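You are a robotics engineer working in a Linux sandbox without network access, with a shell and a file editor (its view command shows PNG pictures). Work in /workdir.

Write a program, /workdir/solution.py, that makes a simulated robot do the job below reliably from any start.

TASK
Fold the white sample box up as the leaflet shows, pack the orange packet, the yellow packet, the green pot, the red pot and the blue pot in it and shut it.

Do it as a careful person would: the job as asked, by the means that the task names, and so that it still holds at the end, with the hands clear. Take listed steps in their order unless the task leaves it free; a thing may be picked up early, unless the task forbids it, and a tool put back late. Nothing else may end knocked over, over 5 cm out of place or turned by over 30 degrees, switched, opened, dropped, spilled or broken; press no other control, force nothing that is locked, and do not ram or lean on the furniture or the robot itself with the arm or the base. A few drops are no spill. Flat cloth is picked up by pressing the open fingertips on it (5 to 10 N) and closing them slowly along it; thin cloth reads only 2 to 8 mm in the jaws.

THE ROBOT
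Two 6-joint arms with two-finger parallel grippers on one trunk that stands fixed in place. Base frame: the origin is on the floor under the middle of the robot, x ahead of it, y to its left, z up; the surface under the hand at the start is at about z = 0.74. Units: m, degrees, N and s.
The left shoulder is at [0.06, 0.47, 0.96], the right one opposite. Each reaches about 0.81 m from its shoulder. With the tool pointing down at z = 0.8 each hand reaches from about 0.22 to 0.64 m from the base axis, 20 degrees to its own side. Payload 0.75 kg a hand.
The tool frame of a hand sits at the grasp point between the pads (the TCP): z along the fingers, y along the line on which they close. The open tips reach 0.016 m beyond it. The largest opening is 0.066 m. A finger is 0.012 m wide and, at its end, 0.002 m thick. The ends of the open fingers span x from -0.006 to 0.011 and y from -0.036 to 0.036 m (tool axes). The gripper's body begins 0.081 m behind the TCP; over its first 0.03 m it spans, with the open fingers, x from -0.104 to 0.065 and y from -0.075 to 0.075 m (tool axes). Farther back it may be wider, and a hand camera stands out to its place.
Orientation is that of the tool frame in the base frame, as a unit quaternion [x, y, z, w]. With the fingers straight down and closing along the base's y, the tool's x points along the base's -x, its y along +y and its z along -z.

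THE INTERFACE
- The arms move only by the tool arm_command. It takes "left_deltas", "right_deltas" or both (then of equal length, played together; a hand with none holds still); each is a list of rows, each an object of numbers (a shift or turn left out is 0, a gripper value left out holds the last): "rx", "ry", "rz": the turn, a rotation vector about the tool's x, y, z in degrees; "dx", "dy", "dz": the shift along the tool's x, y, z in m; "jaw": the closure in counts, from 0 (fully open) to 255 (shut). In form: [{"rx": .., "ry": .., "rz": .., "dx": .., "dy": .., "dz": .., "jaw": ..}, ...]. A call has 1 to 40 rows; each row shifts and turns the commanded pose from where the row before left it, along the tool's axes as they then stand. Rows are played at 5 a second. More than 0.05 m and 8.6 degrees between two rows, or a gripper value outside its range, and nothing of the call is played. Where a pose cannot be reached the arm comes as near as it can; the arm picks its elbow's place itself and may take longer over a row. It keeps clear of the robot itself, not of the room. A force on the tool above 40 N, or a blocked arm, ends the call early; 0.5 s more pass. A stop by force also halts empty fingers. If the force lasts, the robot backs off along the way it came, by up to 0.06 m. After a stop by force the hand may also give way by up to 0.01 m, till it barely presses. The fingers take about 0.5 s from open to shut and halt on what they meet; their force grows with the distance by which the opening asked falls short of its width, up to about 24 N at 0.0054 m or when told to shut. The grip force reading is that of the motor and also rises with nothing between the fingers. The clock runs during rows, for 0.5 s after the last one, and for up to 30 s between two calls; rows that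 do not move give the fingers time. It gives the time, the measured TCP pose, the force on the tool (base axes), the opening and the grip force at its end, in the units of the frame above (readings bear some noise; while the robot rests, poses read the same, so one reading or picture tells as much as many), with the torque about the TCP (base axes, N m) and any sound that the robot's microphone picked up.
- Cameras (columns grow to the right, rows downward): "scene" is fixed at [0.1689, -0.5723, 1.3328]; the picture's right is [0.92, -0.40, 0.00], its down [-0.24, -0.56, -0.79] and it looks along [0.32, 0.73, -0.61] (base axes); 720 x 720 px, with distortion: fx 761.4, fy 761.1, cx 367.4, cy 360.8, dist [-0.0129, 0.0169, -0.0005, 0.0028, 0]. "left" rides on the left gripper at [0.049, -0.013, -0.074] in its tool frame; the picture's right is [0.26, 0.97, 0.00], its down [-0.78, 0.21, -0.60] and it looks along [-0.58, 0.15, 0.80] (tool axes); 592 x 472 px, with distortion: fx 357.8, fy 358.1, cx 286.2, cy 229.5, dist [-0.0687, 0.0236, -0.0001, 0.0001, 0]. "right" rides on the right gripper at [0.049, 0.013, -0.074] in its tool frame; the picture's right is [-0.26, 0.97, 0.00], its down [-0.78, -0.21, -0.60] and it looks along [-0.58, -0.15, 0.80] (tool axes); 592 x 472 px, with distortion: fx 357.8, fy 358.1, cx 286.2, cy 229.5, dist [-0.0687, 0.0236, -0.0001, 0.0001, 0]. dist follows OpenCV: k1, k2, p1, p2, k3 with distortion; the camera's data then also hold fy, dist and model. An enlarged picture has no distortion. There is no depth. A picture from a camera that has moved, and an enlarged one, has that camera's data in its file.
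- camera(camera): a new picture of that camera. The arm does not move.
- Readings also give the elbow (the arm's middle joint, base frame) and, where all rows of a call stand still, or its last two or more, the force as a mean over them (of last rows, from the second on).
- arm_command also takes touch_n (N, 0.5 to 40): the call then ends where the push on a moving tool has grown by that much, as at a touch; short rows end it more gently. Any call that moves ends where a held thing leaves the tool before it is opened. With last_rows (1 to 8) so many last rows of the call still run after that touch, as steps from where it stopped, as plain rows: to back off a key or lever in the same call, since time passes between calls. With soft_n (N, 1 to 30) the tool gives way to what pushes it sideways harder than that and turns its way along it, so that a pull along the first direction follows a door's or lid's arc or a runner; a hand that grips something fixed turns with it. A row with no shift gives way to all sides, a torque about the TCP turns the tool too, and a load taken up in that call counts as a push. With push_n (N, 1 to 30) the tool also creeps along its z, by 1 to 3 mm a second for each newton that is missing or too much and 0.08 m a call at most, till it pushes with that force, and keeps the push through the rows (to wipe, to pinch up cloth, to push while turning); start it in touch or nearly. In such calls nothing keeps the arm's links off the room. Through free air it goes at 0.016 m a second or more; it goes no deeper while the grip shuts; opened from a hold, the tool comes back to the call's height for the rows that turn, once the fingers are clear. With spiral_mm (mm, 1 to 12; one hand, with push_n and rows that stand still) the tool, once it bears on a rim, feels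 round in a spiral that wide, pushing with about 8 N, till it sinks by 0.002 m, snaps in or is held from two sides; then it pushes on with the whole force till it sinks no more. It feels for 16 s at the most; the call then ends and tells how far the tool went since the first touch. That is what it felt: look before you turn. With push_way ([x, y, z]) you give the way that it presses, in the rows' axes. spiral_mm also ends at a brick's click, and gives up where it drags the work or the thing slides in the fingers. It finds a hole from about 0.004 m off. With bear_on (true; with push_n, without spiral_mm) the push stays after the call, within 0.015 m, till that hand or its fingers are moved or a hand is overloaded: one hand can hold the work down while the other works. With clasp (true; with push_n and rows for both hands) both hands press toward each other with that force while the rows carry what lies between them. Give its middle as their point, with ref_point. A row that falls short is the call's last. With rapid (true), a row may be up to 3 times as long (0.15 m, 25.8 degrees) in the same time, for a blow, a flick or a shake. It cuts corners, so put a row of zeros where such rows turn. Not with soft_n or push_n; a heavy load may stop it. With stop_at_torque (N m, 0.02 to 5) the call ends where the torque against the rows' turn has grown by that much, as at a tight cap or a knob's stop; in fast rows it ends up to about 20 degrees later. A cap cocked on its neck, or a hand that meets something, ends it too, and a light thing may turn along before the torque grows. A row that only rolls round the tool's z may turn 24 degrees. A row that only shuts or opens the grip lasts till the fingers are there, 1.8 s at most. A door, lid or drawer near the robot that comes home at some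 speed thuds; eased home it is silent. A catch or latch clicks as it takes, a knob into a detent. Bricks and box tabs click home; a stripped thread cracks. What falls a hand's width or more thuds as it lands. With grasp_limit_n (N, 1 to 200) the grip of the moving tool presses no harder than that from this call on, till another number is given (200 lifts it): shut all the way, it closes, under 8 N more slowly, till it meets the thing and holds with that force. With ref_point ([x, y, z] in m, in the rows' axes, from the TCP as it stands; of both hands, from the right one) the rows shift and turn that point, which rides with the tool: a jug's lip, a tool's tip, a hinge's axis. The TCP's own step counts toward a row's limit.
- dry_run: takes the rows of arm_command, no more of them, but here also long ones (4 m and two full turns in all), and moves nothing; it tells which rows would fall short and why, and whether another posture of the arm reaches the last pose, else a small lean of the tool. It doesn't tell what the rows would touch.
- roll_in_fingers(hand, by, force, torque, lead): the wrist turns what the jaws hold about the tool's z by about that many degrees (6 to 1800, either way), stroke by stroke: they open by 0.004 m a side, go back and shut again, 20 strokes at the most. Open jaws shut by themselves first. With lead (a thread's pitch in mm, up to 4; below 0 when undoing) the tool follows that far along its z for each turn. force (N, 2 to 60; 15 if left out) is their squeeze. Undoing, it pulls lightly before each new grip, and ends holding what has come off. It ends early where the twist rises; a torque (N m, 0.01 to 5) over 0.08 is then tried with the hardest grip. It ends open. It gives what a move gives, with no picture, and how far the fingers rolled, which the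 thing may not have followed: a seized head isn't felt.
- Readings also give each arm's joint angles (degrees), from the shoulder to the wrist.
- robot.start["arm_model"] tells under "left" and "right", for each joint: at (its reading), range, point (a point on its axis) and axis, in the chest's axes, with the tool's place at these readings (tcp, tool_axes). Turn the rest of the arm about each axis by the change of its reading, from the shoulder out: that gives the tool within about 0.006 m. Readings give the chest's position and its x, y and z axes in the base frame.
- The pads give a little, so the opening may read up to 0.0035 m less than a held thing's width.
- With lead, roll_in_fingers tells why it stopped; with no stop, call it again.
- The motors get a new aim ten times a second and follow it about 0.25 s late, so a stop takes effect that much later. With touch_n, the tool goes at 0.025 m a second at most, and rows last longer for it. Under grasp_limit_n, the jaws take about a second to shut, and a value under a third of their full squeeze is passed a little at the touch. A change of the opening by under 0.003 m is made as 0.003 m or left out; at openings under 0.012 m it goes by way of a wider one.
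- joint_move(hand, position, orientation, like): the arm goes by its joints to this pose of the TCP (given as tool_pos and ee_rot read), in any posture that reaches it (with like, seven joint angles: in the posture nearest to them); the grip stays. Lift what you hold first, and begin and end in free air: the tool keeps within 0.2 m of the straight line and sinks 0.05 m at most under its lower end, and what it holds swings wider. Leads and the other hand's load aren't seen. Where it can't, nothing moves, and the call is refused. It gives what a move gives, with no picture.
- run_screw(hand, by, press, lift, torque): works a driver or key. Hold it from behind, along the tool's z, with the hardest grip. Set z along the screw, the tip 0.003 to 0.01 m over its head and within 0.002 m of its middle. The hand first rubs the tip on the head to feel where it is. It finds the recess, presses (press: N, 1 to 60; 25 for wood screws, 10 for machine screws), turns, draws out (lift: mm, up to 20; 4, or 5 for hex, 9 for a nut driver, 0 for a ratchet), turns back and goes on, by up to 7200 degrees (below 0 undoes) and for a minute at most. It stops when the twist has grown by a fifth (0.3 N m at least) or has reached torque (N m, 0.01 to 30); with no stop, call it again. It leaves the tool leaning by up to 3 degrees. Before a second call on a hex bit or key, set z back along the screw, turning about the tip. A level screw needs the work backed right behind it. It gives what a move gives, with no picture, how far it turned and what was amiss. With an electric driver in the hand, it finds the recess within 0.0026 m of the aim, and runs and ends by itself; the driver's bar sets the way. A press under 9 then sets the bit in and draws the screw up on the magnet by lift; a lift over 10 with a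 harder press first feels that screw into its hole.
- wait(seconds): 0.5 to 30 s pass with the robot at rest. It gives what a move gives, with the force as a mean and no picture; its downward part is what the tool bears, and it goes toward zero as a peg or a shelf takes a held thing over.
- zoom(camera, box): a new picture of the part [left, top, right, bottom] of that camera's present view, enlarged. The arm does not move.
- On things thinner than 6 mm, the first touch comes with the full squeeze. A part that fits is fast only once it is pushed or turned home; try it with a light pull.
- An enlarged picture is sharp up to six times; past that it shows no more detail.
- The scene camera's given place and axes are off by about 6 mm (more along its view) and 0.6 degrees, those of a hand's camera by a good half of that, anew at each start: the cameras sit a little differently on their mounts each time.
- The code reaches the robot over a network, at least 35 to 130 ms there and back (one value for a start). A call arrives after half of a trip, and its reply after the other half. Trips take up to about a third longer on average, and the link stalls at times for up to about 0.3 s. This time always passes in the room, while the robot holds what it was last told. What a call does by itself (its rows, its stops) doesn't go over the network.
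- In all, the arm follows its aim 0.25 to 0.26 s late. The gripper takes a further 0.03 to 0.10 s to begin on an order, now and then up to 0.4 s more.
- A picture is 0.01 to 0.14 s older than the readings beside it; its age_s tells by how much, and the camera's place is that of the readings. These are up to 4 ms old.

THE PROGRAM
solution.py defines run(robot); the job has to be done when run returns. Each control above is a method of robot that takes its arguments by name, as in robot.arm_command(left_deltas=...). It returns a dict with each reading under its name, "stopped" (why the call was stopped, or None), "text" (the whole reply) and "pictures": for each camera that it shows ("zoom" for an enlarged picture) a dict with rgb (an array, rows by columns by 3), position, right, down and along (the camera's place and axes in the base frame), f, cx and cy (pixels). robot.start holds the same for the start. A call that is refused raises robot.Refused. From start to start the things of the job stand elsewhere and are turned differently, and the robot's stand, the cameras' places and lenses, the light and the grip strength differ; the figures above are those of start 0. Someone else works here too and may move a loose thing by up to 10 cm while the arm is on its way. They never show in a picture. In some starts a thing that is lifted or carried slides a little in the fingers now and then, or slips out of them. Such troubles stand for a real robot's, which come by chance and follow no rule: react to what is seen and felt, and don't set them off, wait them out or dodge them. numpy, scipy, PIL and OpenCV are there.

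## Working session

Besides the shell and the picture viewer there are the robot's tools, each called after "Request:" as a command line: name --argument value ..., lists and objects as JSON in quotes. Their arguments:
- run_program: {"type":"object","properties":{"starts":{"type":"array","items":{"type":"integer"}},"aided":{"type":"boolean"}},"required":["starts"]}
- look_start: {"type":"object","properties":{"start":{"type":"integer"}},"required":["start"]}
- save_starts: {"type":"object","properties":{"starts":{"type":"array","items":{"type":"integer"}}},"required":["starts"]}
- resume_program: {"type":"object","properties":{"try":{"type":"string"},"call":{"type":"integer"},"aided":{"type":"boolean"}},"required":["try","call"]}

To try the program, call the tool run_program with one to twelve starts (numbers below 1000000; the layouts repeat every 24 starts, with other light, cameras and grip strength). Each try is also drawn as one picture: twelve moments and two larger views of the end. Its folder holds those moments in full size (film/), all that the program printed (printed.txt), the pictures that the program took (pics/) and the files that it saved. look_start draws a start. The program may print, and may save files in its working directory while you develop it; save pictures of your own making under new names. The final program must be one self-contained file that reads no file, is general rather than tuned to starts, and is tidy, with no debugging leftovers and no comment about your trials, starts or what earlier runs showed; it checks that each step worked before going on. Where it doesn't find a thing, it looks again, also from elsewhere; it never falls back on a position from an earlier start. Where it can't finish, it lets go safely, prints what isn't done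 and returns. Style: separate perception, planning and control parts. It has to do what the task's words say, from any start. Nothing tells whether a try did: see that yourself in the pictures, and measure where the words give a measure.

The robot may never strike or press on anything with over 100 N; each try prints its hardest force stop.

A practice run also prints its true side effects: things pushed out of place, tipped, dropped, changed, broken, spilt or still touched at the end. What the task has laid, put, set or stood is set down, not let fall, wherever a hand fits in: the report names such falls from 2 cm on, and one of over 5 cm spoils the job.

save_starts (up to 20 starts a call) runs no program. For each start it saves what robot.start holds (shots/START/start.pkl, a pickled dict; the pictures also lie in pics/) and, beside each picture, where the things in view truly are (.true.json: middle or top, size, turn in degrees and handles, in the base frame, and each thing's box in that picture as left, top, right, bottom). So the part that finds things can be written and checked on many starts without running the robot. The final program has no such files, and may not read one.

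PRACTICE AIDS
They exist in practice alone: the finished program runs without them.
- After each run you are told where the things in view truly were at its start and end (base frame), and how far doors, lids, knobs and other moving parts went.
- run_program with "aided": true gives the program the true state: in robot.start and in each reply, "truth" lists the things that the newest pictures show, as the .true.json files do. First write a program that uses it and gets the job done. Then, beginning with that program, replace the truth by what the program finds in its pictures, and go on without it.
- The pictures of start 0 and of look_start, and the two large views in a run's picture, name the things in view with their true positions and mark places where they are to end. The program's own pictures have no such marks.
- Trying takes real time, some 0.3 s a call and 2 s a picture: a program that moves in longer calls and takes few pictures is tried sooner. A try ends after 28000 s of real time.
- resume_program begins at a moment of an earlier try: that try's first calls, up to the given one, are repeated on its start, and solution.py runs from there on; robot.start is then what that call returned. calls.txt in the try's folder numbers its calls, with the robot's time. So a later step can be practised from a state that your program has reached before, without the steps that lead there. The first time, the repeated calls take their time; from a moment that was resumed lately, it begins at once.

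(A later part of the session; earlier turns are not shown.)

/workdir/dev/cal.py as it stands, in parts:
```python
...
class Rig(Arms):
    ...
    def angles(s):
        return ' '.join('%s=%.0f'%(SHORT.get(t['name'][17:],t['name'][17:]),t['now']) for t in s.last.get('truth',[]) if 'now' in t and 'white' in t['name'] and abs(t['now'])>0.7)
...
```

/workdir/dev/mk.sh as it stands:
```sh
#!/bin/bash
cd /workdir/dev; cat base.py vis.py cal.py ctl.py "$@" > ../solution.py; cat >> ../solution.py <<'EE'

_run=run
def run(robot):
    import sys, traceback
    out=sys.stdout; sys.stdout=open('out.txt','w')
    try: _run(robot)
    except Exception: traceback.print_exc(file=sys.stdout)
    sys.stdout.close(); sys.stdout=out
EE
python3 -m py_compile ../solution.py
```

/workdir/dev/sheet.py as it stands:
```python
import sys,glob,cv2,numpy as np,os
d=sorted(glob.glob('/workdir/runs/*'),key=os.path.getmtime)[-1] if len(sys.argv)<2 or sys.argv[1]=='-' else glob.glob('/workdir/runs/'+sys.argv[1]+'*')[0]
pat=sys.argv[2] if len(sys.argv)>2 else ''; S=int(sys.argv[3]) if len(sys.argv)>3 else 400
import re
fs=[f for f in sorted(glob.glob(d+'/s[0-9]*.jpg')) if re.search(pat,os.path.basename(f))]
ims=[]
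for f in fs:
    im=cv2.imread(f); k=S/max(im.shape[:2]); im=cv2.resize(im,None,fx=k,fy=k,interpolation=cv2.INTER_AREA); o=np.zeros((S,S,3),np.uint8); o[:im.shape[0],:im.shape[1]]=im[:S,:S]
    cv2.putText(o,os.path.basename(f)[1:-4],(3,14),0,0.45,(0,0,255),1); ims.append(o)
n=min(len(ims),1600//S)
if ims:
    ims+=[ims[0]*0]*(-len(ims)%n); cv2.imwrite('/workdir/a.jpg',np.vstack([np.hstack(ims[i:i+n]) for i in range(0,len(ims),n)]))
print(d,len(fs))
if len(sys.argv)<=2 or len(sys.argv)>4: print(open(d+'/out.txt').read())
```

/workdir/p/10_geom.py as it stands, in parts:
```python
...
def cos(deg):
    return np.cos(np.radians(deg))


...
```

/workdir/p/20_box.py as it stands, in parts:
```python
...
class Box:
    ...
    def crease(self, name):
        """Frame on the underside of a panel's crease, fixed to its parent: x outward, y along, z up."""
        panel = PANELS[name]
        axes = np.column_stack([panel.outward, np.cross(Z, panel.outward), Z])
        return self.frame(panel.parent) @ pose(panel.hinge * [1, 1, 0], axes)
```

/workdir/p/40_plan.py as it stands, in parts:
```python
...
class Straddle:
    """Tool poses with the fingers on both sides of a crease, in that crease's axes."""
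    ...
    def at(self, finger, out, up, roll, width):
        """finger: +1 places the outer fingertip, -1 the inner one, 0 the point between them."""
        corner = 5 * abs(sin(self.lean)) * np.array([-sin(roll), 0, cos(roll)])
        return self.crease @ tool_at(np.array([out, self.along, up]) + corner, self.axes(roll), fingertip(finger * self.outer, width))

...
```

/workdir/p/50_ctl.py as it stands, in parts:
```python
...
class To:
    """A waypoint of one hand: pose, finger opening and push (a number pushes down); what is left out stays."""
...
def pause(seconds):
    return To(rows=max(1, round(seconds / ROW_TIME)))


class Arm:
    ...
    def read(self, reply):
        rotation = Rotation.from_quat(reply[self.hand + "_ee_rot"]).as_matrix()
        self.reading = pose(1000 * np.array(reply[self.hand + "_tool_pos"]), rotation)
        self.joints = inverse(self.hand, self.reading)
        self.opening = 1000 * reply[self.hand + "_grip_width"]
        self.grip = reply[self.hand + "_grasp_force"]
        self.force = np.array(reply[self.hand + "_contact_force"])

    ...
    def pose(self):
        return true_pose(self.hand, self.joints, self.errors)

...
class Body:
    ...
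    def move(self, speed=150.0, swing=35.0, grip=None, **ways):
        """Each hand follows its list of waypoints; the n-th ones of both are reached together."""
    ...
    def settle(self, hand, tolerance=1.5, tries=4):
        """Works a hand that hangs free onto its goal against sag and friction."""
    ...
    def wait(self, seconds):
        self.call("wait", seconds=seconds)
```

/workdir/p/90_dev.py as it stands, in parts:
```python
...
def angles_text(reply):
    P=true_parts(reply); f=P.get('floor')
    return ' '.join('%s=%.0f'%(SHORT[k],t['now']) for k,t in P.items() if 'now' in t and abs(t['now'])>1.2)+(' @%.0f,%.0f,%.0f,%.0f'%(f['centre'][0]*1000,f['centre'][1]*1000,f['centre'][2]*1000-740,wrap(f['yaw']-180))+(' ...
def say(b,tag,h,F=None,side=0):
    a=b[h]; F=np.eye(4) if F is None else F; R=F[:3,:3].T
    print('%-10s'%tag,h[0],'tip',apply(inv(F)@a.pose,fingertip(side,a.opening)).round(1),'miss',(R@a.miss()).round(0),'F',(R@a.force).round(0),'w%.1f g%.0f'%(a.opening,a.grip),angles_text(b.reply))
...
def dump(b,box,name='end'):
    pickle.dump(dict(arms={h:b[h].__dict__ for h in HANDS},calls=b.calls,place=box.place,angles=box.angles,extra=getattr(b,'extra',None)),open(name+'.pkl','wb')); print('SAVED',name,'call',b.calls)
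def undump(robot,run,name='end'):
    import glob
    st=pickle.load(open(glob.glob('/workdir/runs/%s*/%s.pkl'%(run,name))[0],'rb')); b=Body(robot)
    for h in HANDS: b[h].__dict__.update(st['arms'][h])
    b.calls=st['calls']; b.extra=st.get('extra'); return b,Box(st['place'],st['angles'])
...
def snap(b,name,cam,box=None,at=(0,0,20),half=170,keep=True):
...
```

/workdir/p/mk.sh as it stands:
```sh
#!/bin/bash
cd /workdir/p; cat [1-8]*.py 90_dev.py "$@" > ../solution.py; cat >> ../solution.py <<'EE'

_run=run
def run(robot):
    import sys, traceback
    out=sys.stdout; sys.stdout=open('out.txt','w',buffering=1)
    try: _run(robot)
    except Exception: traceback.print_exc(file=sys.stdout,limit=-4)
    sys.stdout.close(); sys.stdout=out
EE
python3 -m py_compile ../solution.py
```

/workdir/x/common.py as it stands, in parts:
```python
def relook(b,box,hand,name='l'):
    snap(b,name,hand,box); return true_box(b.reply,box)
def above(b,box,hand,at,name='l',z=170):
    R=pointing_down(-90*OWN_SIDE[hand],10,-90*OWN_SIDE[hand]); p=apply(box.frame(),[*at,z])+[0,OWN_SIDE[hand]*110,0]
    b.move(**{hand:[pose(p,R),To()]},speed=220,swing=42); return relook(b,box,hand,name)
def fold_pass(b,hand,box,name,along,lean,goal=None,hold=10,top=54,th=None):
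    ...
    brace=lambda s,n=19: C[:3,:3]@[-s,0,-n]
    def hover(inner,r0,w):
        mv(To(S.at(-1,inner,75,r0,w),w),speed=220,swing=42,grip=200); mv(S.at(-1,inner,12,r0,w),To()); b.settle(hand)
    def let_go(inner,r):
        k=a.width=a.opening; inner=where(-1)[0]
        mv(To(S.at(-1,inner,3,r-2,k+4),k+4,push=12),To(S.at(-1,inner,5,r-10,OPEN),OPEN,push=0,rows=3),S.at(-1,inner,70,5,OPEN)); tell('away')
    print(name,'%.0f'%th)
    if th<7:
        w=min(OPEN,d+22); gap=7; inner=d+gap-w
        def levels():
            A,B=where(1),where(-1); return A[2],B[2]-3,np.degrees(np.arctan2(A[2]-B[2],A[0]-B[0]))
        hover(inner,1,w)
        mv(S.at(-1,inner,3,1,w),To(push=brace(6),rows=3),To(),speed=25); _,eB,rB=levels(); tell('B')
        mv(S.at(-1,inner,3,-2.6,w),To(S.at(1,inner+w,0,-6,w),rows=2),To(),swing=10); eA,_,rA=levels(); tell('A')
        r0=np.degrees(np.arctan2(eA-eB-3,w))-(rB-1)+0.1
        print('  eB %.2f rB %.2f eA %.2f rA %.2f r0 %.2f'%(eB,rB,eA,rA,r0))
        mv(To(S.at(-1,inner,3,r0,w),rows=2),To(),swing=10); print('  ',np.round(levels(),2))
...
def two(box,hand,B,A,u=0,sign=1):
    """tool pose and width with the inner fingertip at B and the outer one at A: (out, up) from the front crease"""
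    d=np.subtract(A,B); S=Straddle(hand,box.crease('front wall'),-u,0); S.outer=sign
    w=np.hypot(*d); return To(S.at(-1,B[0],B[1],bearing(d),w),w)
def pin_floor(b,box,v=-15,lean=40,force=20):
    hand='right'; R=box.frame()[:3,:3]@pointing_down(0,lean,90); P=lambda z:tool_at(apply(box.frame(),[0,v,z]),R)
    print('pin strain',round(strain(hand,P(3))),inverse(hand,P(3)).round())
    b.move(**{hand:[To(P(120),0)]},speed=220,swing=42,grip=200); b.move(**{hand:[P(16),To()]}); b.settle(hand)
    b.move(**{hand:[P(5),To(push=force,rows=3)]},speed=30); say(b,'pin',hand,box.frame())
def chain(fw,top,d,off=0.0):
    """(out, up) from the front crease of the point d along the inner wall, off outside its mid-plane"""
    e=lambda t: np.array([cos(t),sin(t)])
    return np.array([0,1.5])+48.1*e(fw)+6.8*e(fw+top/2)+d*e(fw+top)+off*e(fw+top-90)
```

View /workdir/a.jpg

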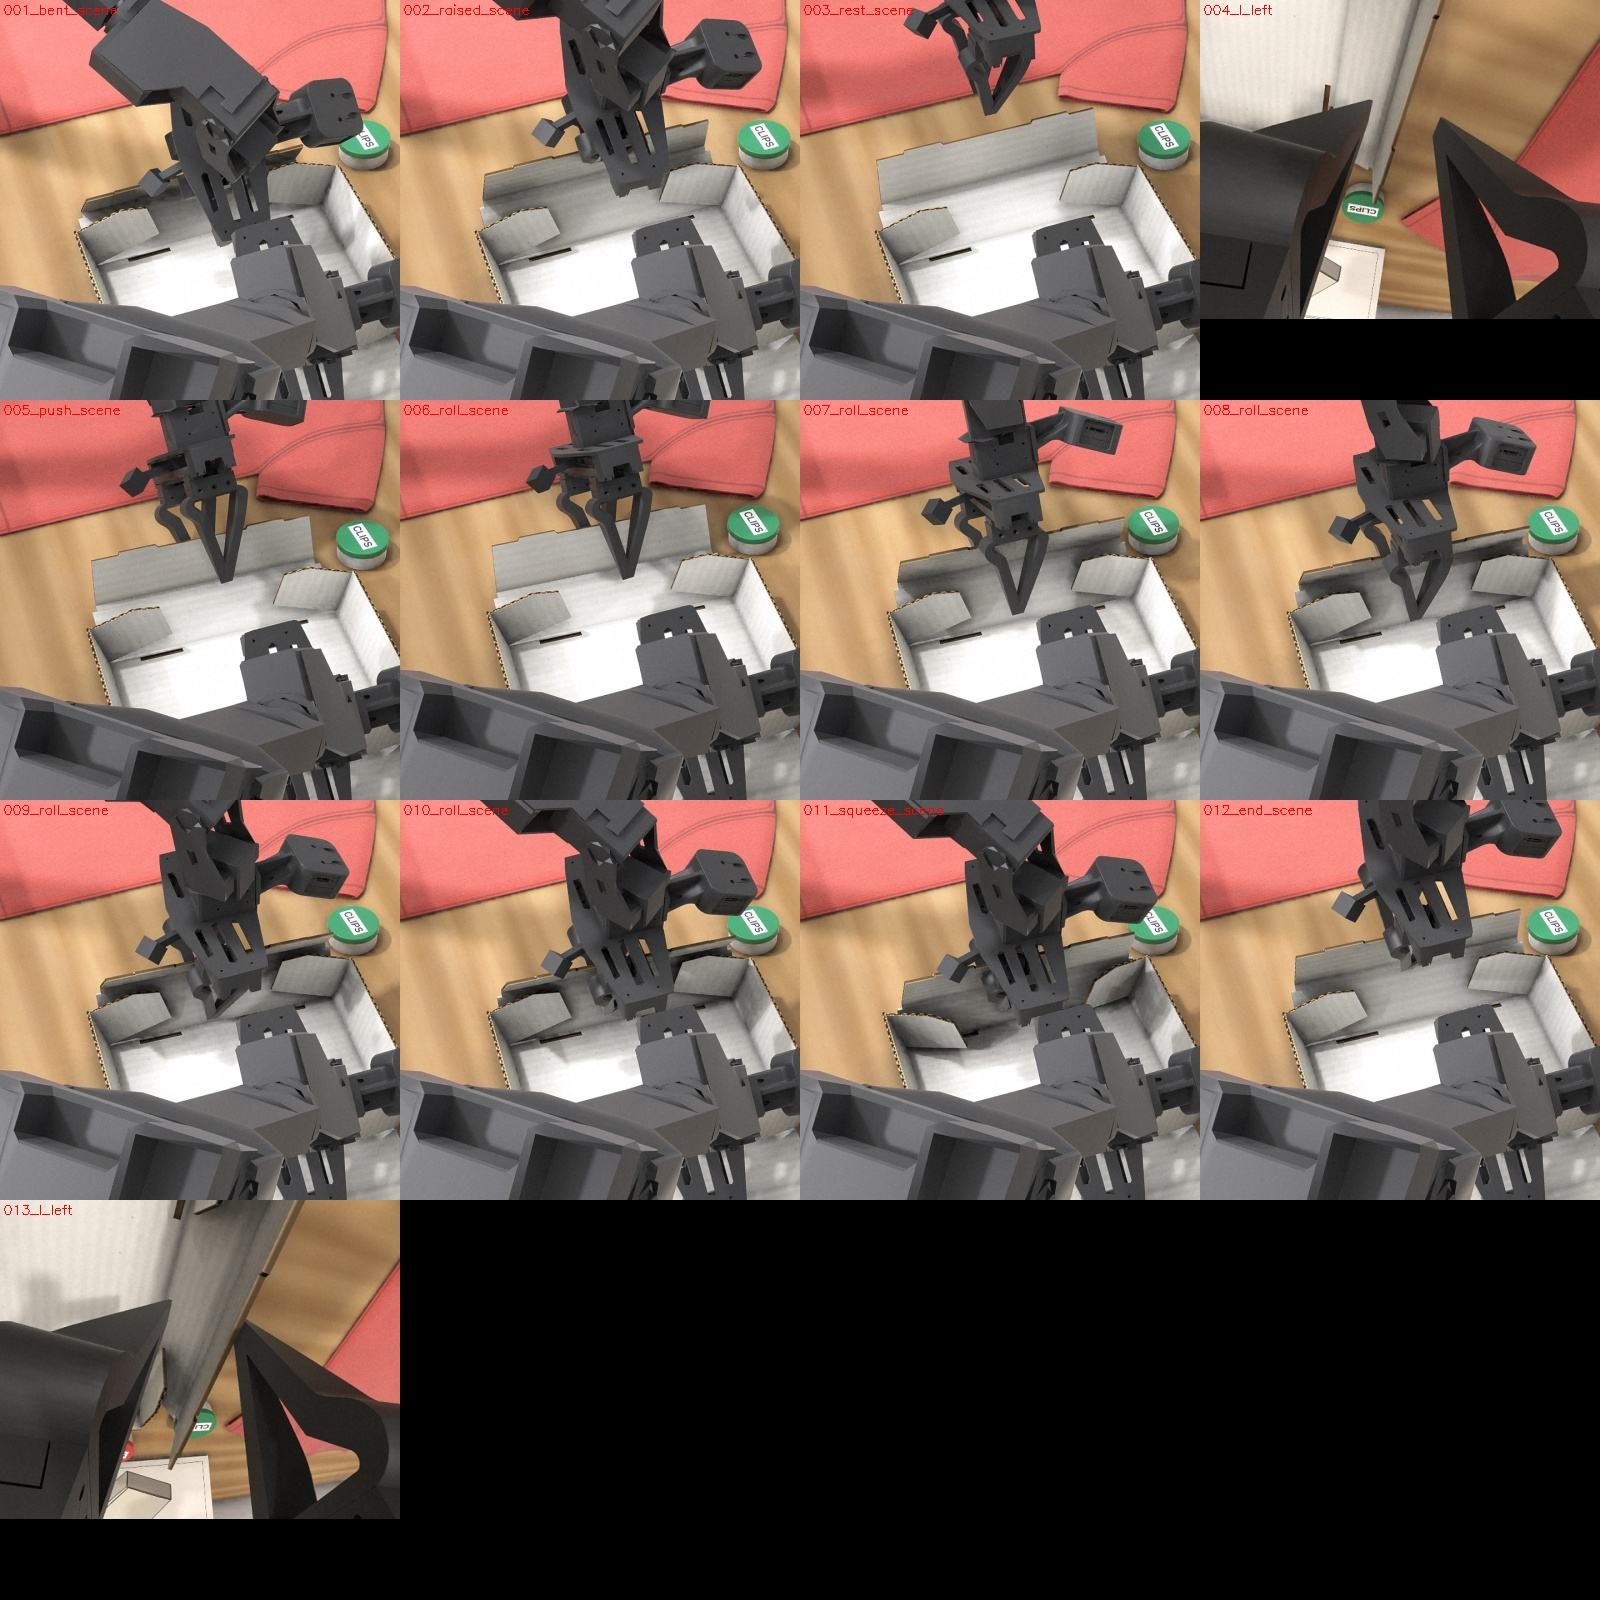

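```bash
cd /workdir; cat > x/e9.py <<'E'
def roll_in(b,box,h='left'):
    mv=lambda *way,**k: b.move(left=list(way),**k)
    S=Straddle(h,box.crease('front wall'),0,0); C=S.crease
    fw=box.angles['front wall']; top=box.angles['wall top']+box.angles['inner wall']
    B=lambda fw,top,d=33,off=3.5: S.at(-1,*chain(fw,top,d,off),-45,51)
    mv(To(B(fw,top,75,30),51),B(fw,top,33,18),To()); b.settle(h)
    for k in ((fw+3,top+3),(70,63),(80,74),(84,86)):
        mv(B(*k),To(),speed=60); say(b,'push',h,C,-S.outer)
    snap(b,'push','scene',box,(0,100,30))
    for k in ((84,97),(86,115),(88,135),(90,155),(90,170)):
        mv(two(box,h,chain(*k,33,3.5),(1.5+20*cos(k[0]),21)),To(),speed=40); say(b,'roll',h,C,-S.outer); snap(b,'roll','scene',box,(0,80,30))
    mv(To(width=0),pause(1),grip=200); say(b,'squeeze',h,C,-S.outer); snap(b,'squeeze','scene',box,(0,80,30)); dump(b,box,'squeezed')
    mv(To(width=30,rows=3),pause(1),pose([0,0,70])@b[h].goal); say(b,'away',h,C,-S.outer); snap(b,'end','scene',box,(0,80,30))
    box=relook(b,box,h); dump(b,box)
def run(robot):
    b,box=undump(robot,'032'); h='left'; mv=lambda *way,**k: b.move(left=list(way),**k)
    S=Straddle(h,box.crease('front wall'),0,0); C=S.crease; w=24; r0=-42
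    A=lambda o,u,r=r0: S.at(1,o,u,r,w)
    H=lambda fw,top,d=25: S.at(0,*chain(fw,top,d),fw+top-90,0)
    mv(To(A(116,90),w),speed=220,swing=42,grip=200)
    pin_floor(b,box,v=-45)
    mv(A(116,10),To()); b.settle(h); mv(A(114,1.5),To(push=4,rows=2),To(),speed=30); say(b,'down',h,C,S.outer)
    mv(A(98,1.5),To(A(84,2),push=0),A(76,12),A(*chain(22,20,23,1.5)),To(),speed=40); say(b,'under',h,C,S.outer)
    mv(To(H(27,21),0,rows=4),pause(.6),grip=24); say(b,'pinch',h,C,0)
    mv(*[H(fw,18) for fw in (45,60,75,90)],To(),swing=25,speed=80); say(b,'up',h,C,0); b.wait(3)
    for way in (((72,30),(55,48)),((42,70),(35,95))):
        mv(*[H(*k) for k in way],To(),swing=25,speed=60); say(b,'bend',h,C,0)
    snap(b,'bent','scene',box,(0,100,30)); b.wait(4)
    mv(H(48,52),To(width=30,rows=2),H(48,52,80),To(),speed=70,grip=200); say(b,'away',h,C,0)
    box=relook(b,box,h); dump(b,box,'creased')
    roll_in(b,box)
E
cd p; ./mk.sh ../x/common.py ../x/e9.py
```

```text
(no output)
```

Request:
resume_program --try "032_start6" --call 211 --aided true

```text
start 6: the program ran to its end; ended at 435 s after 14 calls; force stops 1, the hardest at 40 N; side effects: sample box is still touched; picture: runs/036_start6/film.png
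truly, at the start (base frame, m): white sample box middle [0.389, 0.011, 0.741], turned -177.0 degrees; orange packet middle [0.598, -0.048, 0.75], turned -99.0 degrees; white sample box inside top [0.389, 0.01, 0.743], turned -177.0 degrees; yellow packet middle [0.607, -0.196, 0.75], turned -97.0 degrees; green pot middle [0.554, 0.194, 0.75], turned -89.0 degrees; red pot middle [0.6, 0.108, 0.75], turned -102.0 degrees; blue pot middle [0.596, 0.031, 0.75], turned -80.0 degrees; white sample box wall top middle [0.382, 0.144, 0.741], turned to -0.0 degrees (shut 90.0, open 0.0); white sample box inner wall middle [0.38, 0.171, 0.741], turned to 0.0 degrees (shut 90.0, open 0.0); white sample box front wall middle [0.383, 0.117, 0.741], turned to -0.0 degrees (shut 90.0, open 0.0); white sample box right front ear middle [0.258, 0.112, 0.741], turned to -0.0 degrees (shut 90.0, open 0.0); white sample box back wall middle [0.395, -0.094, 0.741], turned to -0.0 degrees (shut 90.0, open 0.0); white sample box right back ear middle [0.27, -0.101, 0.741], turned to 0.0 degrees (shut 90.0, open 0.0); white sample box lid middle [0.401, -0.195, 0.741], turned to 0.0 degrees (shut 90.0, open 0.0); white sample box right lid wing middle [0.286, -0.204, 0.741], turned to 0.0 degrees (shut 90.0, open 0.0); white sample box right side middle [0.264, 0.004, 0.741], turned to 0.0 degrees (shut 90.0, open 0.0)
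truly, at the end (base frame, m): white sample box middle [0.391, 0.065, 0.741], turned 180.0 degrees; orange packet middle [0.598, -0.048, 0.75], turned -99.0 degrees; white sample box inside top [0.391, 0.063, 0.743], turned 180.0 degrees; yellow packet middle [0.607, -0.196, 0.75], turned -97.0 degrees; green pot middle [0.555, 0.194, 0.75], turned -89.0 degrees; red pot middle [0.6, 0.108, 0.75], turned -102.0 degrees; blue pot middle [0.596, 0.031, 0.75], turned -80.0 degrees; white sample box inner wall middle [0.392, 0.225, 0.743], turned to 1.5 degrees (shut 90.0, open 0.0); white sample box back wall middle [0.39, -0.041, 0.741], turned to -0.0 degrees (shut 90.0, open 0.0); white sample box wall top middle [0.391, 0.198, 0.742], turned to 2.5 degrees (shut 90.0, open 0.0); white sample box front wall middle [0.391, 0.17, 0.742], turned to 0.0 degrees (shut 90.0, open 0.0); white sample box right back ear middle [0.308, -0.02, 0.771], turned to 76.1 degrees (shut 90.0, open 0.0); white sample box left back ear middle [0.475, -0.022, 0.772], turned to 72.3 degrees (shut 90.0, open 0.0); white sample box right side middle [0.283, 0.065, 0.765], turned to 75.6 degrees (shut 90.0, open 0.0); white sample box left side middle [0.5, 0.064, 0.764], turned to 71.8 degrees (shut 90.0, open 0.0); white sample box left front ear middle [0.473, 0.145, 0.773], turned to 84.3 degrees (shut 90.0, open 0.0)
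truly, parts that move: white sample box wall top turns from 90 (shut) to 0 (open) degrees: -0 at the start, -0 to 2.5 on the way, 2.5 at the end; white sample box inner wall turns from 90 (shut) to 0 (open) degrees: 0 at the start, 0 to 1.5 on the way, 1.5 at the end; white sample box front wall turns from 90 (shut) to 0 (open) degrees: -0 at the start, -0 to -0 on the way, 0 at the end; white sample box right front ear turns from 90 (shut) to 0 (open) degrees: -0 at the start, -0 to 87.2 on the way, 87.2 at the end; white sample box back wall turns from 90 (shut) to 0 (open) degrees: -0 at the start, -0 to -0 on the way, -0 at the end; white sample box right back ear turns from 90 (shut) to 0 (open) degrees: 0 at the start, 0 to 76.1 on the way, 76.1 at the end; white sample box lid turns from 90 (shut) to 0 (open) degrees: 0 at the start, 0 to 0 on the way, -0 at the end; white sample box right lid wing turns from 90 (shut) to 0 (open) degrees: 0 at the start, 0 to 0 on the way, 0 at the end
```

```bash
cd /workdir; python3 dev/sheet.py
```

```text
/workdir/runs/036_start6 0
pin strain -49 [46. 49. 85. 62. 30. -4.]
pin        r tip [ -0.2 -46.2   4.9] miss [0. 1. 0.] F [-1. -2. 27.] w0.0 g25 ENB=76 EFB=72 IW=2 WT=2 SN=76 SF=72 @390,64,1,0
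down       l tip [114.3  -0.2   1.6] miss [-0.  0. -0.] F [2. 3. 7.] w24.0 g0 IW=2 WT=2 ENB=76 EFB=72 SN=76 SF=72 EFF=84 @390,64,1,0
   TEXT 225 ['stops so far: 1, the hardest at 40 N', 'stopped in row 5 (left hand): the force on the tool passed its limit at 40 N (the readings are from after the stop); the commanded pose is now the measured one']
Traceback (most recent call last):
  File "solution.py", line 612, in run
    try: _run(robot)
         ~~~~^^^^^^^
  File "solution.py", line 598, in run
    mv(A(98,1.5),To(A(84,2),push=0),A(76,12),A(*chain(22,20,23,1.5)),To(),speed=40); say(b,'under',h,C,S.outer)
    ~~^^^^^^^^^^^^^^^^^^^^^^^^^^^^^^^^^^^^^^^^^^^^^^^^^^^^^^^^^^^^^^^^^^^^^^^^^^^^^
  File "solution.py", line 591, in <lambda>
    b,box=undump(robot,'032'); h='left'; mv=lambda *way,**k: b.move(left=list(way),**k)
                                                             ~~~~~~^^^^^^^^^^^^^^^^^^^^
  File "solution.py", line 388, in move
    raise Setback(reply["stopped"] or "a pose was out of reach")
<run_path>.Setback: stopped in row 5 (left hand): the force on the tool passed its limit at 40 N (the readings are from after the stop); the commanded pose is now the measured one
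```

View /workdir/a.jpg

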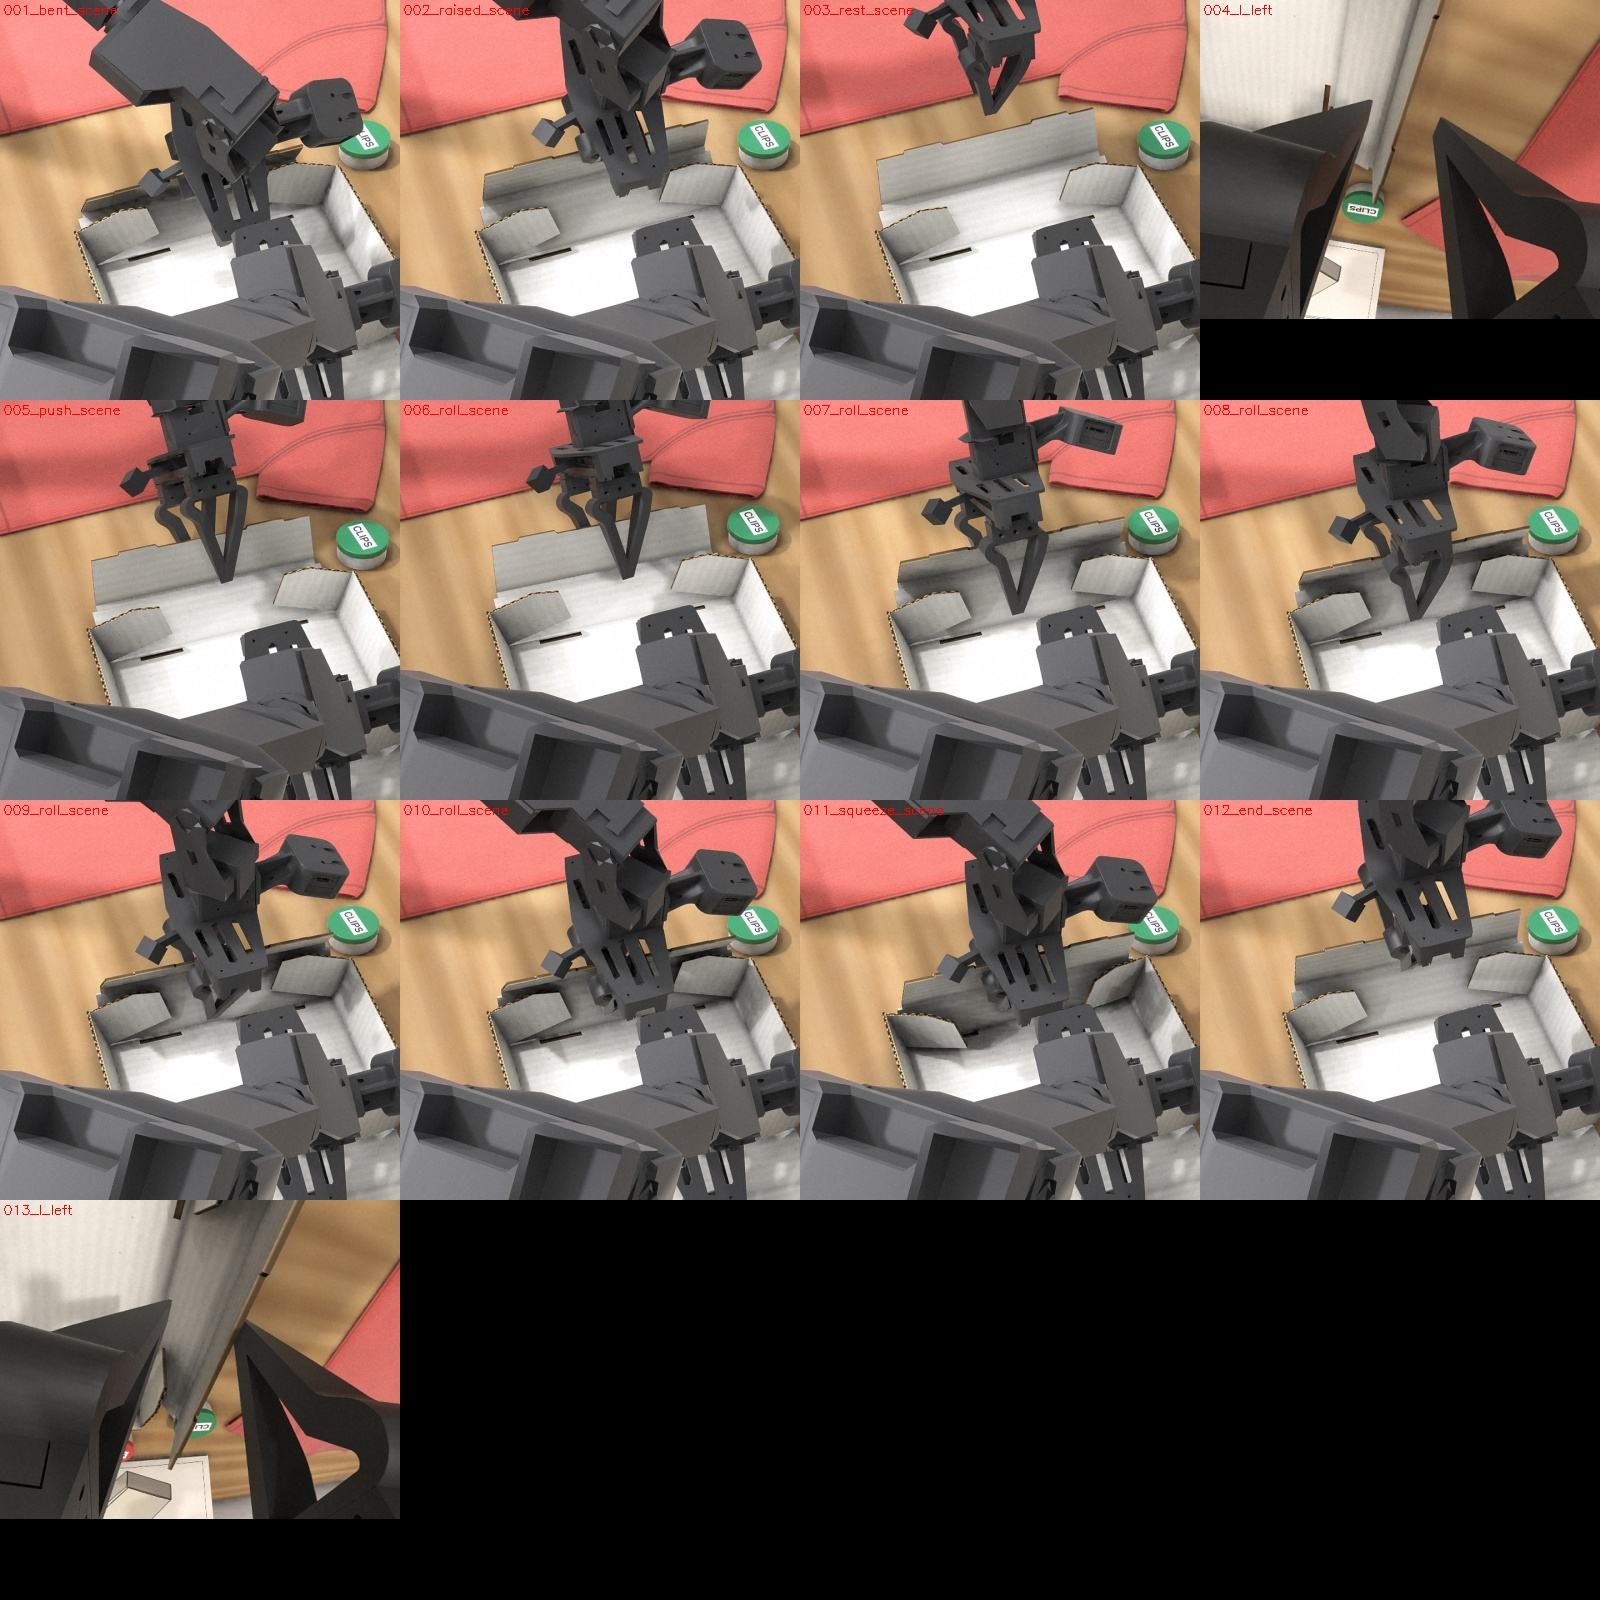

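```bash
cd /workdir; sed -i "s/w=min(OPEN,d+22); gap=7;/w=min(OPEN,d+(11.5 if name=='inner wall' else 22)); gap=7;/" x/common.py
python3 - <<'E'
s=open('x/e9.py').read()
s=s.replace("b,box=undump(robot,'032'); h='left'; mv=lambda *way,**k: b.move(left=list(way),**k)\n","b,box=undump(robot,'032','ears'); h='left'; mv=lambda *way,**k: b.move(left=list(way),**k)\n    fold_pass(b,h,box,'inner wall',0,0); box=above(b,box,h,(0,100)); print(angles_text(b.reply)); dump(b,box,'gap')\n")
s=s.replace("mv(A(116,10),To()); b.settle(h); mv(A(114,1.5),To(push=4,rows=2),To(),speed=30)","mv(A(116,12),To()); b.settle(h); mv(A(110,5),To(),speed=30)")
s=s.replace("mv(A(98,1.5),To(A(84,2),push=0),A(76,12)","mv(A(96,5),A(84,6),A(76,14)")
open('x/e9.py','w').write(s)
E
cd p; ./mk.sh ../x/common.py ../x/e9.py
```

```text
(no output)
```

Request:
resume_program --try "032_start6" --call 195 --aided true

```text
start 6: the program ran to its end; ended at 458 s after 36 calls; force stops 1, the hardest at 60 N; side effects: none; picture: runs/037_start6/film.png
truly, at the start (base frame, m): white sample box middle [0.389, 0.011, 0.741], turned -177.0 degrees; orange packet middle [0.598, -0.048, 0.75], turned -99.0 degrees; white sample box inside top [0.389, 0.01, 0.743], turned -177.0 degrees; yellow packet middle [0.607, -0.196, 0.75], turned -97.0 degrees; green pot middle [0.554, 0.194, 0.75], turned -89.0 degrees; red pot middle [0.6, 0.108, 0.75], turned -102.0 degrees; blue pot middle [0.596, 0.031, 0.75], turned -80.0 degrees; white sample box wall top middle [0.382, 0.144, 0.741], turned to -0.0 degrees (shut 90.0, open 0.0); white sample box inner wall middle [0.38, 0.171, 0.741], turned to 0.0 degrees (shut 90.0, open 0.0); white sample box front wall middle [0.383, 0.117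, 0.741], turned to -0.0 degrees (shut 90.0, open 0.0); white sample box right front ear middle [0.258, 0.112, 0.741], turned to -0.0 degrees (shut 90.0, open 0.0); white sample box back wall middle [0.395, -0.094, 0.741], turned to -0.0 degrees (shut 90.0, open 0.0); white sample box right back ear middle [0.27, -0.101, 0.741], turned to 0.0 degrees (shut 90.0, open 0.0); white sample box lid middle [0.401, -0.195, 0.741], turned to 0.0 degrees (shut 90.0, open 0.0); white sample box right lid wing middle [0.286, -0.204, 0.741], turned to 0.0 degrees (shut 90.0, open 0.0); white sample box right side middle [0.264, 0.004, 0.741], turned to 0.0 degrees (shut 90.0, open 0.0)
truly, at the end (base frame, m): white sample box middle [0.39, 0.067, 0.741], turned 180.0 degrees; orange packet middle [0.598, -0.048, 0.75], turned -99.0 degrees; white sample box inside top [0.39, 0.065, 0.743], turned 180.0 degrees; yellow packet middle [0.607, -0.196, 0.75], turned -97.0 degrees; green pot middle [0.555, 0.194, 0.75], turned -89.0 degrees; red pot middle [0.6, 0.108, 0.75], turned -102.0 degrees; blue pot middle [0.596, 0.031, 0.75], turned -80.0 degrees; white sample box inner wall middle [0.391, 0.227, 0.742], turned to -1.2 degrees (shut 90.0, open 0.0); white sample box back wall middle [0.39, -0.039, 0.742], turned to 0.0 degrees (shut 90.0, open 0.0); white sample box wall top middle [0.39, 0.2, 0.742], turned to 1.5 degrees (shut 90.0, open 0.0); white sample box right back ear middle [0.308, -0.018, 0.771], turned to 76.1 degrees (shut 90.0, open 0.0); white sample box front wall middle [0.39, 0.173, 0.742], turned to 0.0 degrees (shut 90.0, open 0.0); white sample box left back ear middle [0.474, -0.02, 0.772], turned to 72.3 degrees (shut 90.0, open 0.0); white sample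 box right side middle [0.283, 0.067, 0.765], turned to 75.6 degrees (shut 90.0, open 0.0); white sample box left side middle [0.499, 0.067, 0.764], turned to 71.8 degrees (shut 90.0, open 0.0); white sample box left front ear middle [0.472, 0.148, 0.773], turned to 84.3 degrees (shut 90.0, open 0.0)
truly, parts that move: white sample box wall top turns from 90 (shut) to 0 (open) degrees: -0 at the start, -0 to 15.1 on the way, 1.5 at the end; white sample box inner wall turns from 90 (shut) to 0 (open) degrees: 0 at the start, -1.2 to 14.8 on the way, -1.2 at the end; white sample box front wall turns from 90 (shut) to 0 (open) degrees: -0 at the start, -0.1 to -0 on the way, 0 at the end; white sample box right front ear turns from 90 (shut) to 0 (open) degrees: -0 at the start, -0 to 87.3 on the way, 87.3 at the end; white sample box back wall turns from 90 (shut) to 0 (open) degrees: -0 at the start, -0 to -0 on the way, 0 at the end; white sample box right back ear turns from 90 (shut) to 0 (open) degrees: 0 at the start, 0 to 76.2 on the way, 76.1 at the end; white sample box lid turns from 90 (shut) to 0 (open) degrees: 0 at the start, 0 to 0.1 on the way, -0 at the end; white sample box right lid wing turns from 90 (shut) to 0 (open) degrees: 0 at the start, 0 to 0.9 on the way, 0.9 at the end
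```

```bash
cd /workdir; python3 dev/sheet.py - '' 320 1
```

```text
/workdir/runs/037_start6 3
inner wall -0
B          l tip [-5.   0.3  2.6] miss [ 1. -0.  0.] F [ 6. -1. 25.] w57.0 g0 ENF=87 EFF=84 SN=76 SF=72 ENB=76 EFB=72 @390,70,2,0
A          l tip [-6.7  3.1  4.9] miss [ 3. -2.  1.] F [ 1. -6. 12.] w58.5 g2 ENF=87 EFF=84 SN=76 SF=72 ENB=76 EFB=72 @389,68,2,0
  eB -0.37 rB 1.26 eA -0.36 rA -5.17 r0 -3.09
   [ 0.17 -0.32 -2.52]
pinch      l tip [-7.1  2.3  2.8] miss [ 2. -2.  0.] F [10.  5. 26.] w54.0 g10 ENF=87 EFF=84 SN=76 SF=72 ENB=76 EFB=72 @389,68,2,0
   [ 0.28 -0.25 -2.63]
roll14     l tip [-6.9  2.6  3.1] miss [ 3. -2.  0.] F [ 8.  3. 21.] w53.1 g10 IW=9 WT=10 ENF=87 EFF=84 SN=76 SF=72 ENB=76 EFB=72 @389,68,2,0
roll24     l tip [-7.2  2.3  3.4] miss [ 3. -2. -0.] F [11.  5. 25.] w52.5 g8 IW=15 WT=15 ENF=87 EFF=84 SN=76 SF=72 ENB=76 EFB=72 @389,68,2,0
away       l tip [-6.5 -1.3 68.9] miss [-1.  1.  1.] F [-3. -3. -1.] w66.0 g0 WT=2 EFF=84 ENF=87 SF=72 SN=76 ENB=76 EFB=72 @390,67,2,0
WT=2 ENF=87 EFF=84 SN=76 SF=72 @390,67,2,0
SAVED gap call 208
pin strain -49 [47. 49. 84. 61. 30. -3.]
pin        r tip [  0.9 -44.7   4.8] miss [-1. -0.  0.] F [-2.  1. 23.] w0.0 g25 ENB=76 EFB=72 SN=76 SF=72 WT=2 @390,67,1,0
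down       l tip [109.8  -0.5   5.6] miss [ 0.  1. -1.] F [1. 2. 2.] w24.0 g0 WT=2 ENB=76 EFB=72 SN=76 SF=72 EFF=84 @390,67,1,0
under      l tip [68.1 -2.6 36.7] miss [1. 3. 1.] F [-0.  0. -3.] w24.0 g0 WT=2 ENB=76 EFB=72 EFF=84 ENF=87 SN=76 @390,67,1,0
pinch      l tip [63.8  0.5 45.8] miss [ 1. -0.  0.] F [-1. -4. -2.] w0.0 g4 WT=2 ENB=76 EFB=72 ENF=87 EFF=84 SN=76 @390,67,1,0
up         l tip [-7.6 -2.2 79.4] miss [-1.  2.  1.] F [4. 4. 1.] w0.0 g5 ENB=76 EFB=72 EFF=84 ENF=87 WT=2 SN=76 SF=72 @390,67,1,0
bend       l tip [25.7 -0.4 67.6] miss [-2.  1.  4.] F [-4. -3. -1.] w0.0 g4 ENB=76 WT=2 EFB=72 EFF=84 ENF=87 SN=76 @390,67,1,0
bend       l tip [24.9 -3.  54.8] miss [-1.  3.  0.] F [5. 4. 2.] w0.0 g5 WT=2 EFF=84 ENB=76 EFB=72 ENF=87 SN=76 @390,67,1,0
away       l tip [ 19.3  -2.9 118.3] miss [1. 3. 4.] F [ 0.  0. -3.] w30.0 g0 ENB=76 EFB=72 SN=76 SF=72 EFF=84 ENF=87 WT=2 @390,67,1,0
SAVED creased call 230
   TEXT 231 ['stops so far: 1, the hardest at 60 N', 'stopped in row 8 (left hand): the force on the tool passed its limit at 60 N (the readings are from after the stop); the commanded pose is now the measured one']
Traceback (most recent call last):
  File "solution.py", line 607, in run
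    roll_in(b,box)
    ~~~~~~~^^^^^^^
  File "solution.py", line 581, in roll_in
    mv(To(B(fw,top,75,30),51),B(fw,top,33,18),To()); b.settle(h)
    ~~^^^^^^^^^^^^^^^^^^^^^^^^^^^^^^^^^^^^^^^^^^^^^
  File "solution.py", line 577, in <lambda>
    mv=lambda *way,**k: b.move(left=list(way),**k)
                        ~~~~~~^^^^^^^^^^^^^^^^^^^^
  File "solution.py", line 388, in move
    raise Setback(reply["stopped"] or "a pose was out of reach")
<run_path>.Setback: stopped in row 8 (left hand): the force on the tool passed its limit at 60 N (the readings are from after the stop); the commanded pose is now the measured one
```

```bash
cd /workdir; python3 - <<'E'
s=open('x/e9.py').read()
s=s.replace("undump(robot,'032','ears')","undump(robot,'034','p2')")
s=s.replace("    fold_pass(b,h,box,'inner wall',0,0); box=above(b,box,h,(0,100)); print(angles_text(b.reply)); dump(b,box,'gap')\n","")
s=s.replace("mv(A(116,12),To()); b.settle(h); mv(A(110,5),To(),speed=30)","mv(A(112,14),To()); b.settle(h); mv(A(104,7),To(),speed=30)")
s=s.replace("mv(A(96,5),A(84,6),A(76,14),A(*chain(22,20,23,1.5)),To(),speed=40)","mv(A(84,7),A(74,12),A(*chain(10,33,23,1.5)),To(),speed=40)")
s=s.replace("H(27,21)","H(14,34)").replace("H(fw,18) for fw in (45,60,75,90)","H(fw,30) for fw in (30,45,60,75,88)").replace("((72,30),(55,48))","((72,42),(55,58))").replace("((42,70),(35,95))","((42,80),(33,102))").replace("H(48,52)","H(48,56)").replace("H(48,52,80)","H(48,56,80)")
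open('x/e9.py','w').write(s)
E
cd p; ./mk.sh ../x/common.py ../x/e9.py
```

```text
(no output)
```

Request:
resume_program --try "034_start6" --call 223 --aided true

```text
start 6: the program ran to its end; ended at 489 s after 31 calls; force stops 1, the hardest at 40 N; side effects: sample box is still touched; sample box front is still touched; sample box inner is still touched; picture: runs/038_start6/film.png
truly, at the start (base frame, m): white sample box middle [0.389, 0.011, 0.741], turned -177.0 degrees; orange packet middle [0.598, -0.048, 0.75], turned -99.0 degrees; white sample box inside top [0.389, 0.01, 0.743], turned -177.0 degrees; yellow packet middle [0.607, -0.196, 0.75], turned -97.0 degrees; green pot middle [0.554, 0.194, 0.75], turned -89.0 degrees; red pot middle [0.6, 0.108, 0.75], turned -102.0 degrees; blue pot middle [0.596, 0.031, 0.75], turned -80.0 degrees; white sample box wall top middle [0.382, 0.144, 0.741], turned to -0.0 degrees (shut 90.0, open 0.0); white sample box inner wall middle [0.38, 0.171, 0.741], turned to 0.0 degrees (shut 90.0, open 0.0); white sample box front wall middle [0.383, 0.117, 0.741], turned to -0.0 degrees (shut 90.0, open 0.0); white sample box right front ear middle [0.258, 0.112, 0.741], turned to -0.0 degrees (shut 90.0, open 0.0); white sample box back wall middle [0.395, -0.094, 0.741], turned to -0.0 degrees (shut 90.0, open 0.0); white sample box right back ear middle [0.27, -0.101, 0.741], turned to 0.0 degrees (shut 90.0, open 0.0); white sample box lid middle [0.401, -0.195, 0.741], turned to 0.0 degrees (shut 90.0, open 0.0); white sample box right lid wing middle [0.286, -0.204, 0.741], turned to 0.0 degrees (shut 90.0, open 0.0); white sample box right side middle [0.264, 0.004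, 0.741], turned to 0.0 degrees (shut 90.0, open 0.0)
truly, at the end (base frame, m): white sample box middle [0.393, 0.063, 0.741], turned 180.0 degrees; orange packet middle [0.598, -0.048, 0.75], turned -99.0 degrees; white sample box inside top [0.393, 0.061, 0.743], turned 180.0 degrees; yellow packet middle [0.607, -0.196, 0.75], turned -97.0 degrees; green pot middle [0.555, 0.194, 0.75], turned -89.0 degrees; red pot middle [0.6, 0.108, 0.75], turned -102.0 degrees; blue pot middle [0.596, 0.031, 0.75], turned -80.0 degrees; white sample box wall top middle [0.393, 0.14, 0.791], turned to 69.8 degrees (shut 90.0, open 0.0); white sample box inner wall middle [0.393, 0.113, 0.791], turned to 21.2 degrees (shut 90.0, open 0.0); white sample box front wall middle [0.394, 0.144, 0.766], turned to 91.3 degrees (shut 90.0, open 0.0); white sample box back wall middle [0.392, -0.043, 0.742], turned to 0.0 degrees (shut 90.0, open 0.0); white sample box left front ear middle [0.469, 0.129, 0.767], turned to 112.9 degrees (shut 90.0, open 0.0); white sample box right back ear middle [0.315, -0.021, 0.767], turned to 76.1 degrees (shut 90.0, open 0.0); white sample box left back ear middle [0.469, -0.024, 0.767], turned to 72.3 degrees (shut 90.0, open 0.0); white sample box right front ear middle [0.317, 0.13, 0.767], turned to 112.2 degrees (shut 90.0, open 0.0); white sample box right side middle [0.29, 0.064, 0.766], turned to 86.4 degrees (shut 90.0, open 0.0)
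truly, parts that move: white sample box wall top turns from 90 (shut) to 0 (open) degrees: -0 at the start, -0 to 74.2 on the way, 69.8 at the end; white sample box inner wall turns from 90 (shut) to 0 (open) degrees: 0 at the start, 0 to 24 on the way, 21.2 at the end; white sample box front wall turns from 90 (shut) to 0 (open) degrees: -0 at the start, -0.1 to 92.3 on the way, 91.3 at the end; white sample box right front ear turns from 90 (shut) to 0 (open) degrees: -0 at the start, -0 to 112.2 on the way, 112.2 at the end; white sample box back wall turns from 90 (shut) to 0 (open) degrees: -0 at the start, -0 to -0 on the way, 0 at the end; white sample box right back ear turns from 90 (shut) to 0 (open) degrees: 0 at the start, 0 to 76.1 on the way, 76.1 at the end; white sample box lid turns from 90 (shut) to 0 (open) degrees: 0 at the start, 0 to 0 on the way, -0 at the end; white sample box right lid wing turns from 90 (shut) to 0 (open) degrees: 0 at the start, 0 to 0 on the way, 0 at the end
```

```bash
cd /workdir; python3 dev/sheet.py - '' 320 1
```

```text
/workdir/runs/038_start6 5
pin strain -50 [46. 48. 85. 62. 30. -4.]
pin        r tip [ -0.4 -45.1   4.9] miss [ 0. -0.  0.] F [-3. -4. 28.] w0.0 g23 ENB=76 EFB=72 IW=9 SN=76 WT=18 SF=72 @390,63,1,0
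down       l tip [103.5  -1.    7.1] miss [ 0.  1. -0.] F [1. 3. 2.] w24.0 g0 IW=9 WT=18 ENB=76 EFB=72 SN=76 SF=72 EFF=84 @390,63,1,0
under      l tip [71.5 -1.4 23.2] miss [-0.  2.  4.] F [-1. -2. -4.] w24.0 g1 IW=12 WT=22 FW=9 ENB=76 EFB=72 EFF=84 ENF=87 SN=76 @390,64,1,0
pinch      l tip [67.9 -0.2 31.8] miss [1. 0. 3.] F [-3. -5. -1.] w2.1 g20 IW=12 WT=23 FW=14 ENB=76 EFB=72 EFF=84 ENF=87 SN=76 @390,64,1,0
up         l tip [-9.  -0.6 72.7] miss [-2.  1.  6.] F [ 9.  8. -1.] w2.1 g20 IW=10 WT=20 FW=90 ENB=76 EFB=72 EFF=95 ENF=93 SN=76 @390,64,1,0
bend       l tip [16.7 -0.8 69. ] miss [2. 1. 2.] F [-3. -2.  3.] w2.1 g20 IW=18 WT=32 FW=63 ENB=76 EFB=72 EFF=84 ENF=87 SN=76 @390,64,1,0
bend       l tip [22.8 -0.9 52.6] miss [ 1.  1. -0.] F [8. 7. 7.] w2.1 g21 IW=23 WT=72 FW=41 EFF=84 ENB=76 ENF=87 EFB=72 SN=76 @390,64,1,0
away       l tip [ 13.6  -2.9 117.2] miss [1. 3. 4.] F [-1.  0. -3.] w29.7 g0 IW=11 ENB=76 EFB=72 WT=41 FW=49 SN=76 SF=72 EFF=84 @391,64,1,0
SAVED creased call 242
push       l tip [25.2 -0.2 78. ] miss [-1.  0.  0.] F [3. 3. 2.] w50.7 g0 IW=11 WT=42 FW=53 EFB=72 EFF=84 ENF=87 SN=76 SF=72 @391,64,1,0
push       l tip [-3.2 -2.  79. ] miss [-2.  2.  1.] F [3. 3. 2.] w50.7 g0 WT=45 IW=11 FW=72 EFB=72 EFF=84 ENF=87 SN=76 SF=72 @391,64,1,0
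push       l tip [-22.8  -2.2  72.6] miss [-0.  2. -0.] F [3. 3. 3.] w50.7 g0 WT=50 IW=12 FW=84 EFF=98 ENF=95 EFB=72 SN=76 SF=72 @391,64,1,0
push       l tip [-31.   -2.3  66.4] miss [-0.  2. -3.] F [3. 3. 5.] w51.0 g0 WT=55 IW=14 FW=90 EFF=108 ENF=105 EFB=72 SN=78 SF=76 @391,64,1,0
roll       l tip [-33.   -2.5  62. ] miss [ 0.  2. -5.] F [3. 3. 8.] w51.6 g4 WT=58 IW=16 FW=92 EFF=113 ENF=109 EFB=72 SN=80 SF=78 @391,64,1,0
roll       l tip [-34.1  -5.2  55. ] miss [ -0.   5. -10.] F [ 8.  7. 11.] w44.4 g0 WT=62 IW=22 FW=92 EFF=116 EFB=72 ENF=112 SN=83 SF=83 @391,64,1,0
   TEXT 254 ['stops so far: 1, the hardest at 40 N', 'stopped in row 3 (left hand): the force on the tool passed its limit at 40 N (the readings are from after the stop); the commanded pose is now the measured one']
Traceback (most recent call last):
  File "solution.py", line 606, in run
    roll_in(b,box)
    ~~~~~~~^^^^^^^
  File "solution.py", line 586, in roll_in
    mv(two(box,h,chain(*k,33,3.5),(1.5+20*cos(k[0]),21)),To(),speed=40); say(b,'roll',h,C,-S.outer); snap(b,'roll','scene',box,(0,80,30))
    ~~^^^^^^^^^^^^^^^^^^^^^^^^^^^^^^^^^^^^^^^^^^^^^^^^^^^^^^^^^^^^^^^^^
  File "solution.py", line 577, in <lambda>
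    mv=lambda *way,**k: b.move(left=list(way),**k)
                        ~~~~~~^^^^^^^^^^^^^^^^^^^^
  File "solution.py", line 388, in move
    raise Setback(reply["stopped"] or "a pose was out of reach")
<run_path>.Setback: stopped in row 3 (left hand): the force on the tool passed its limit at 40 N (the readings are from after the stop); the commanded pose is now the measured one
```

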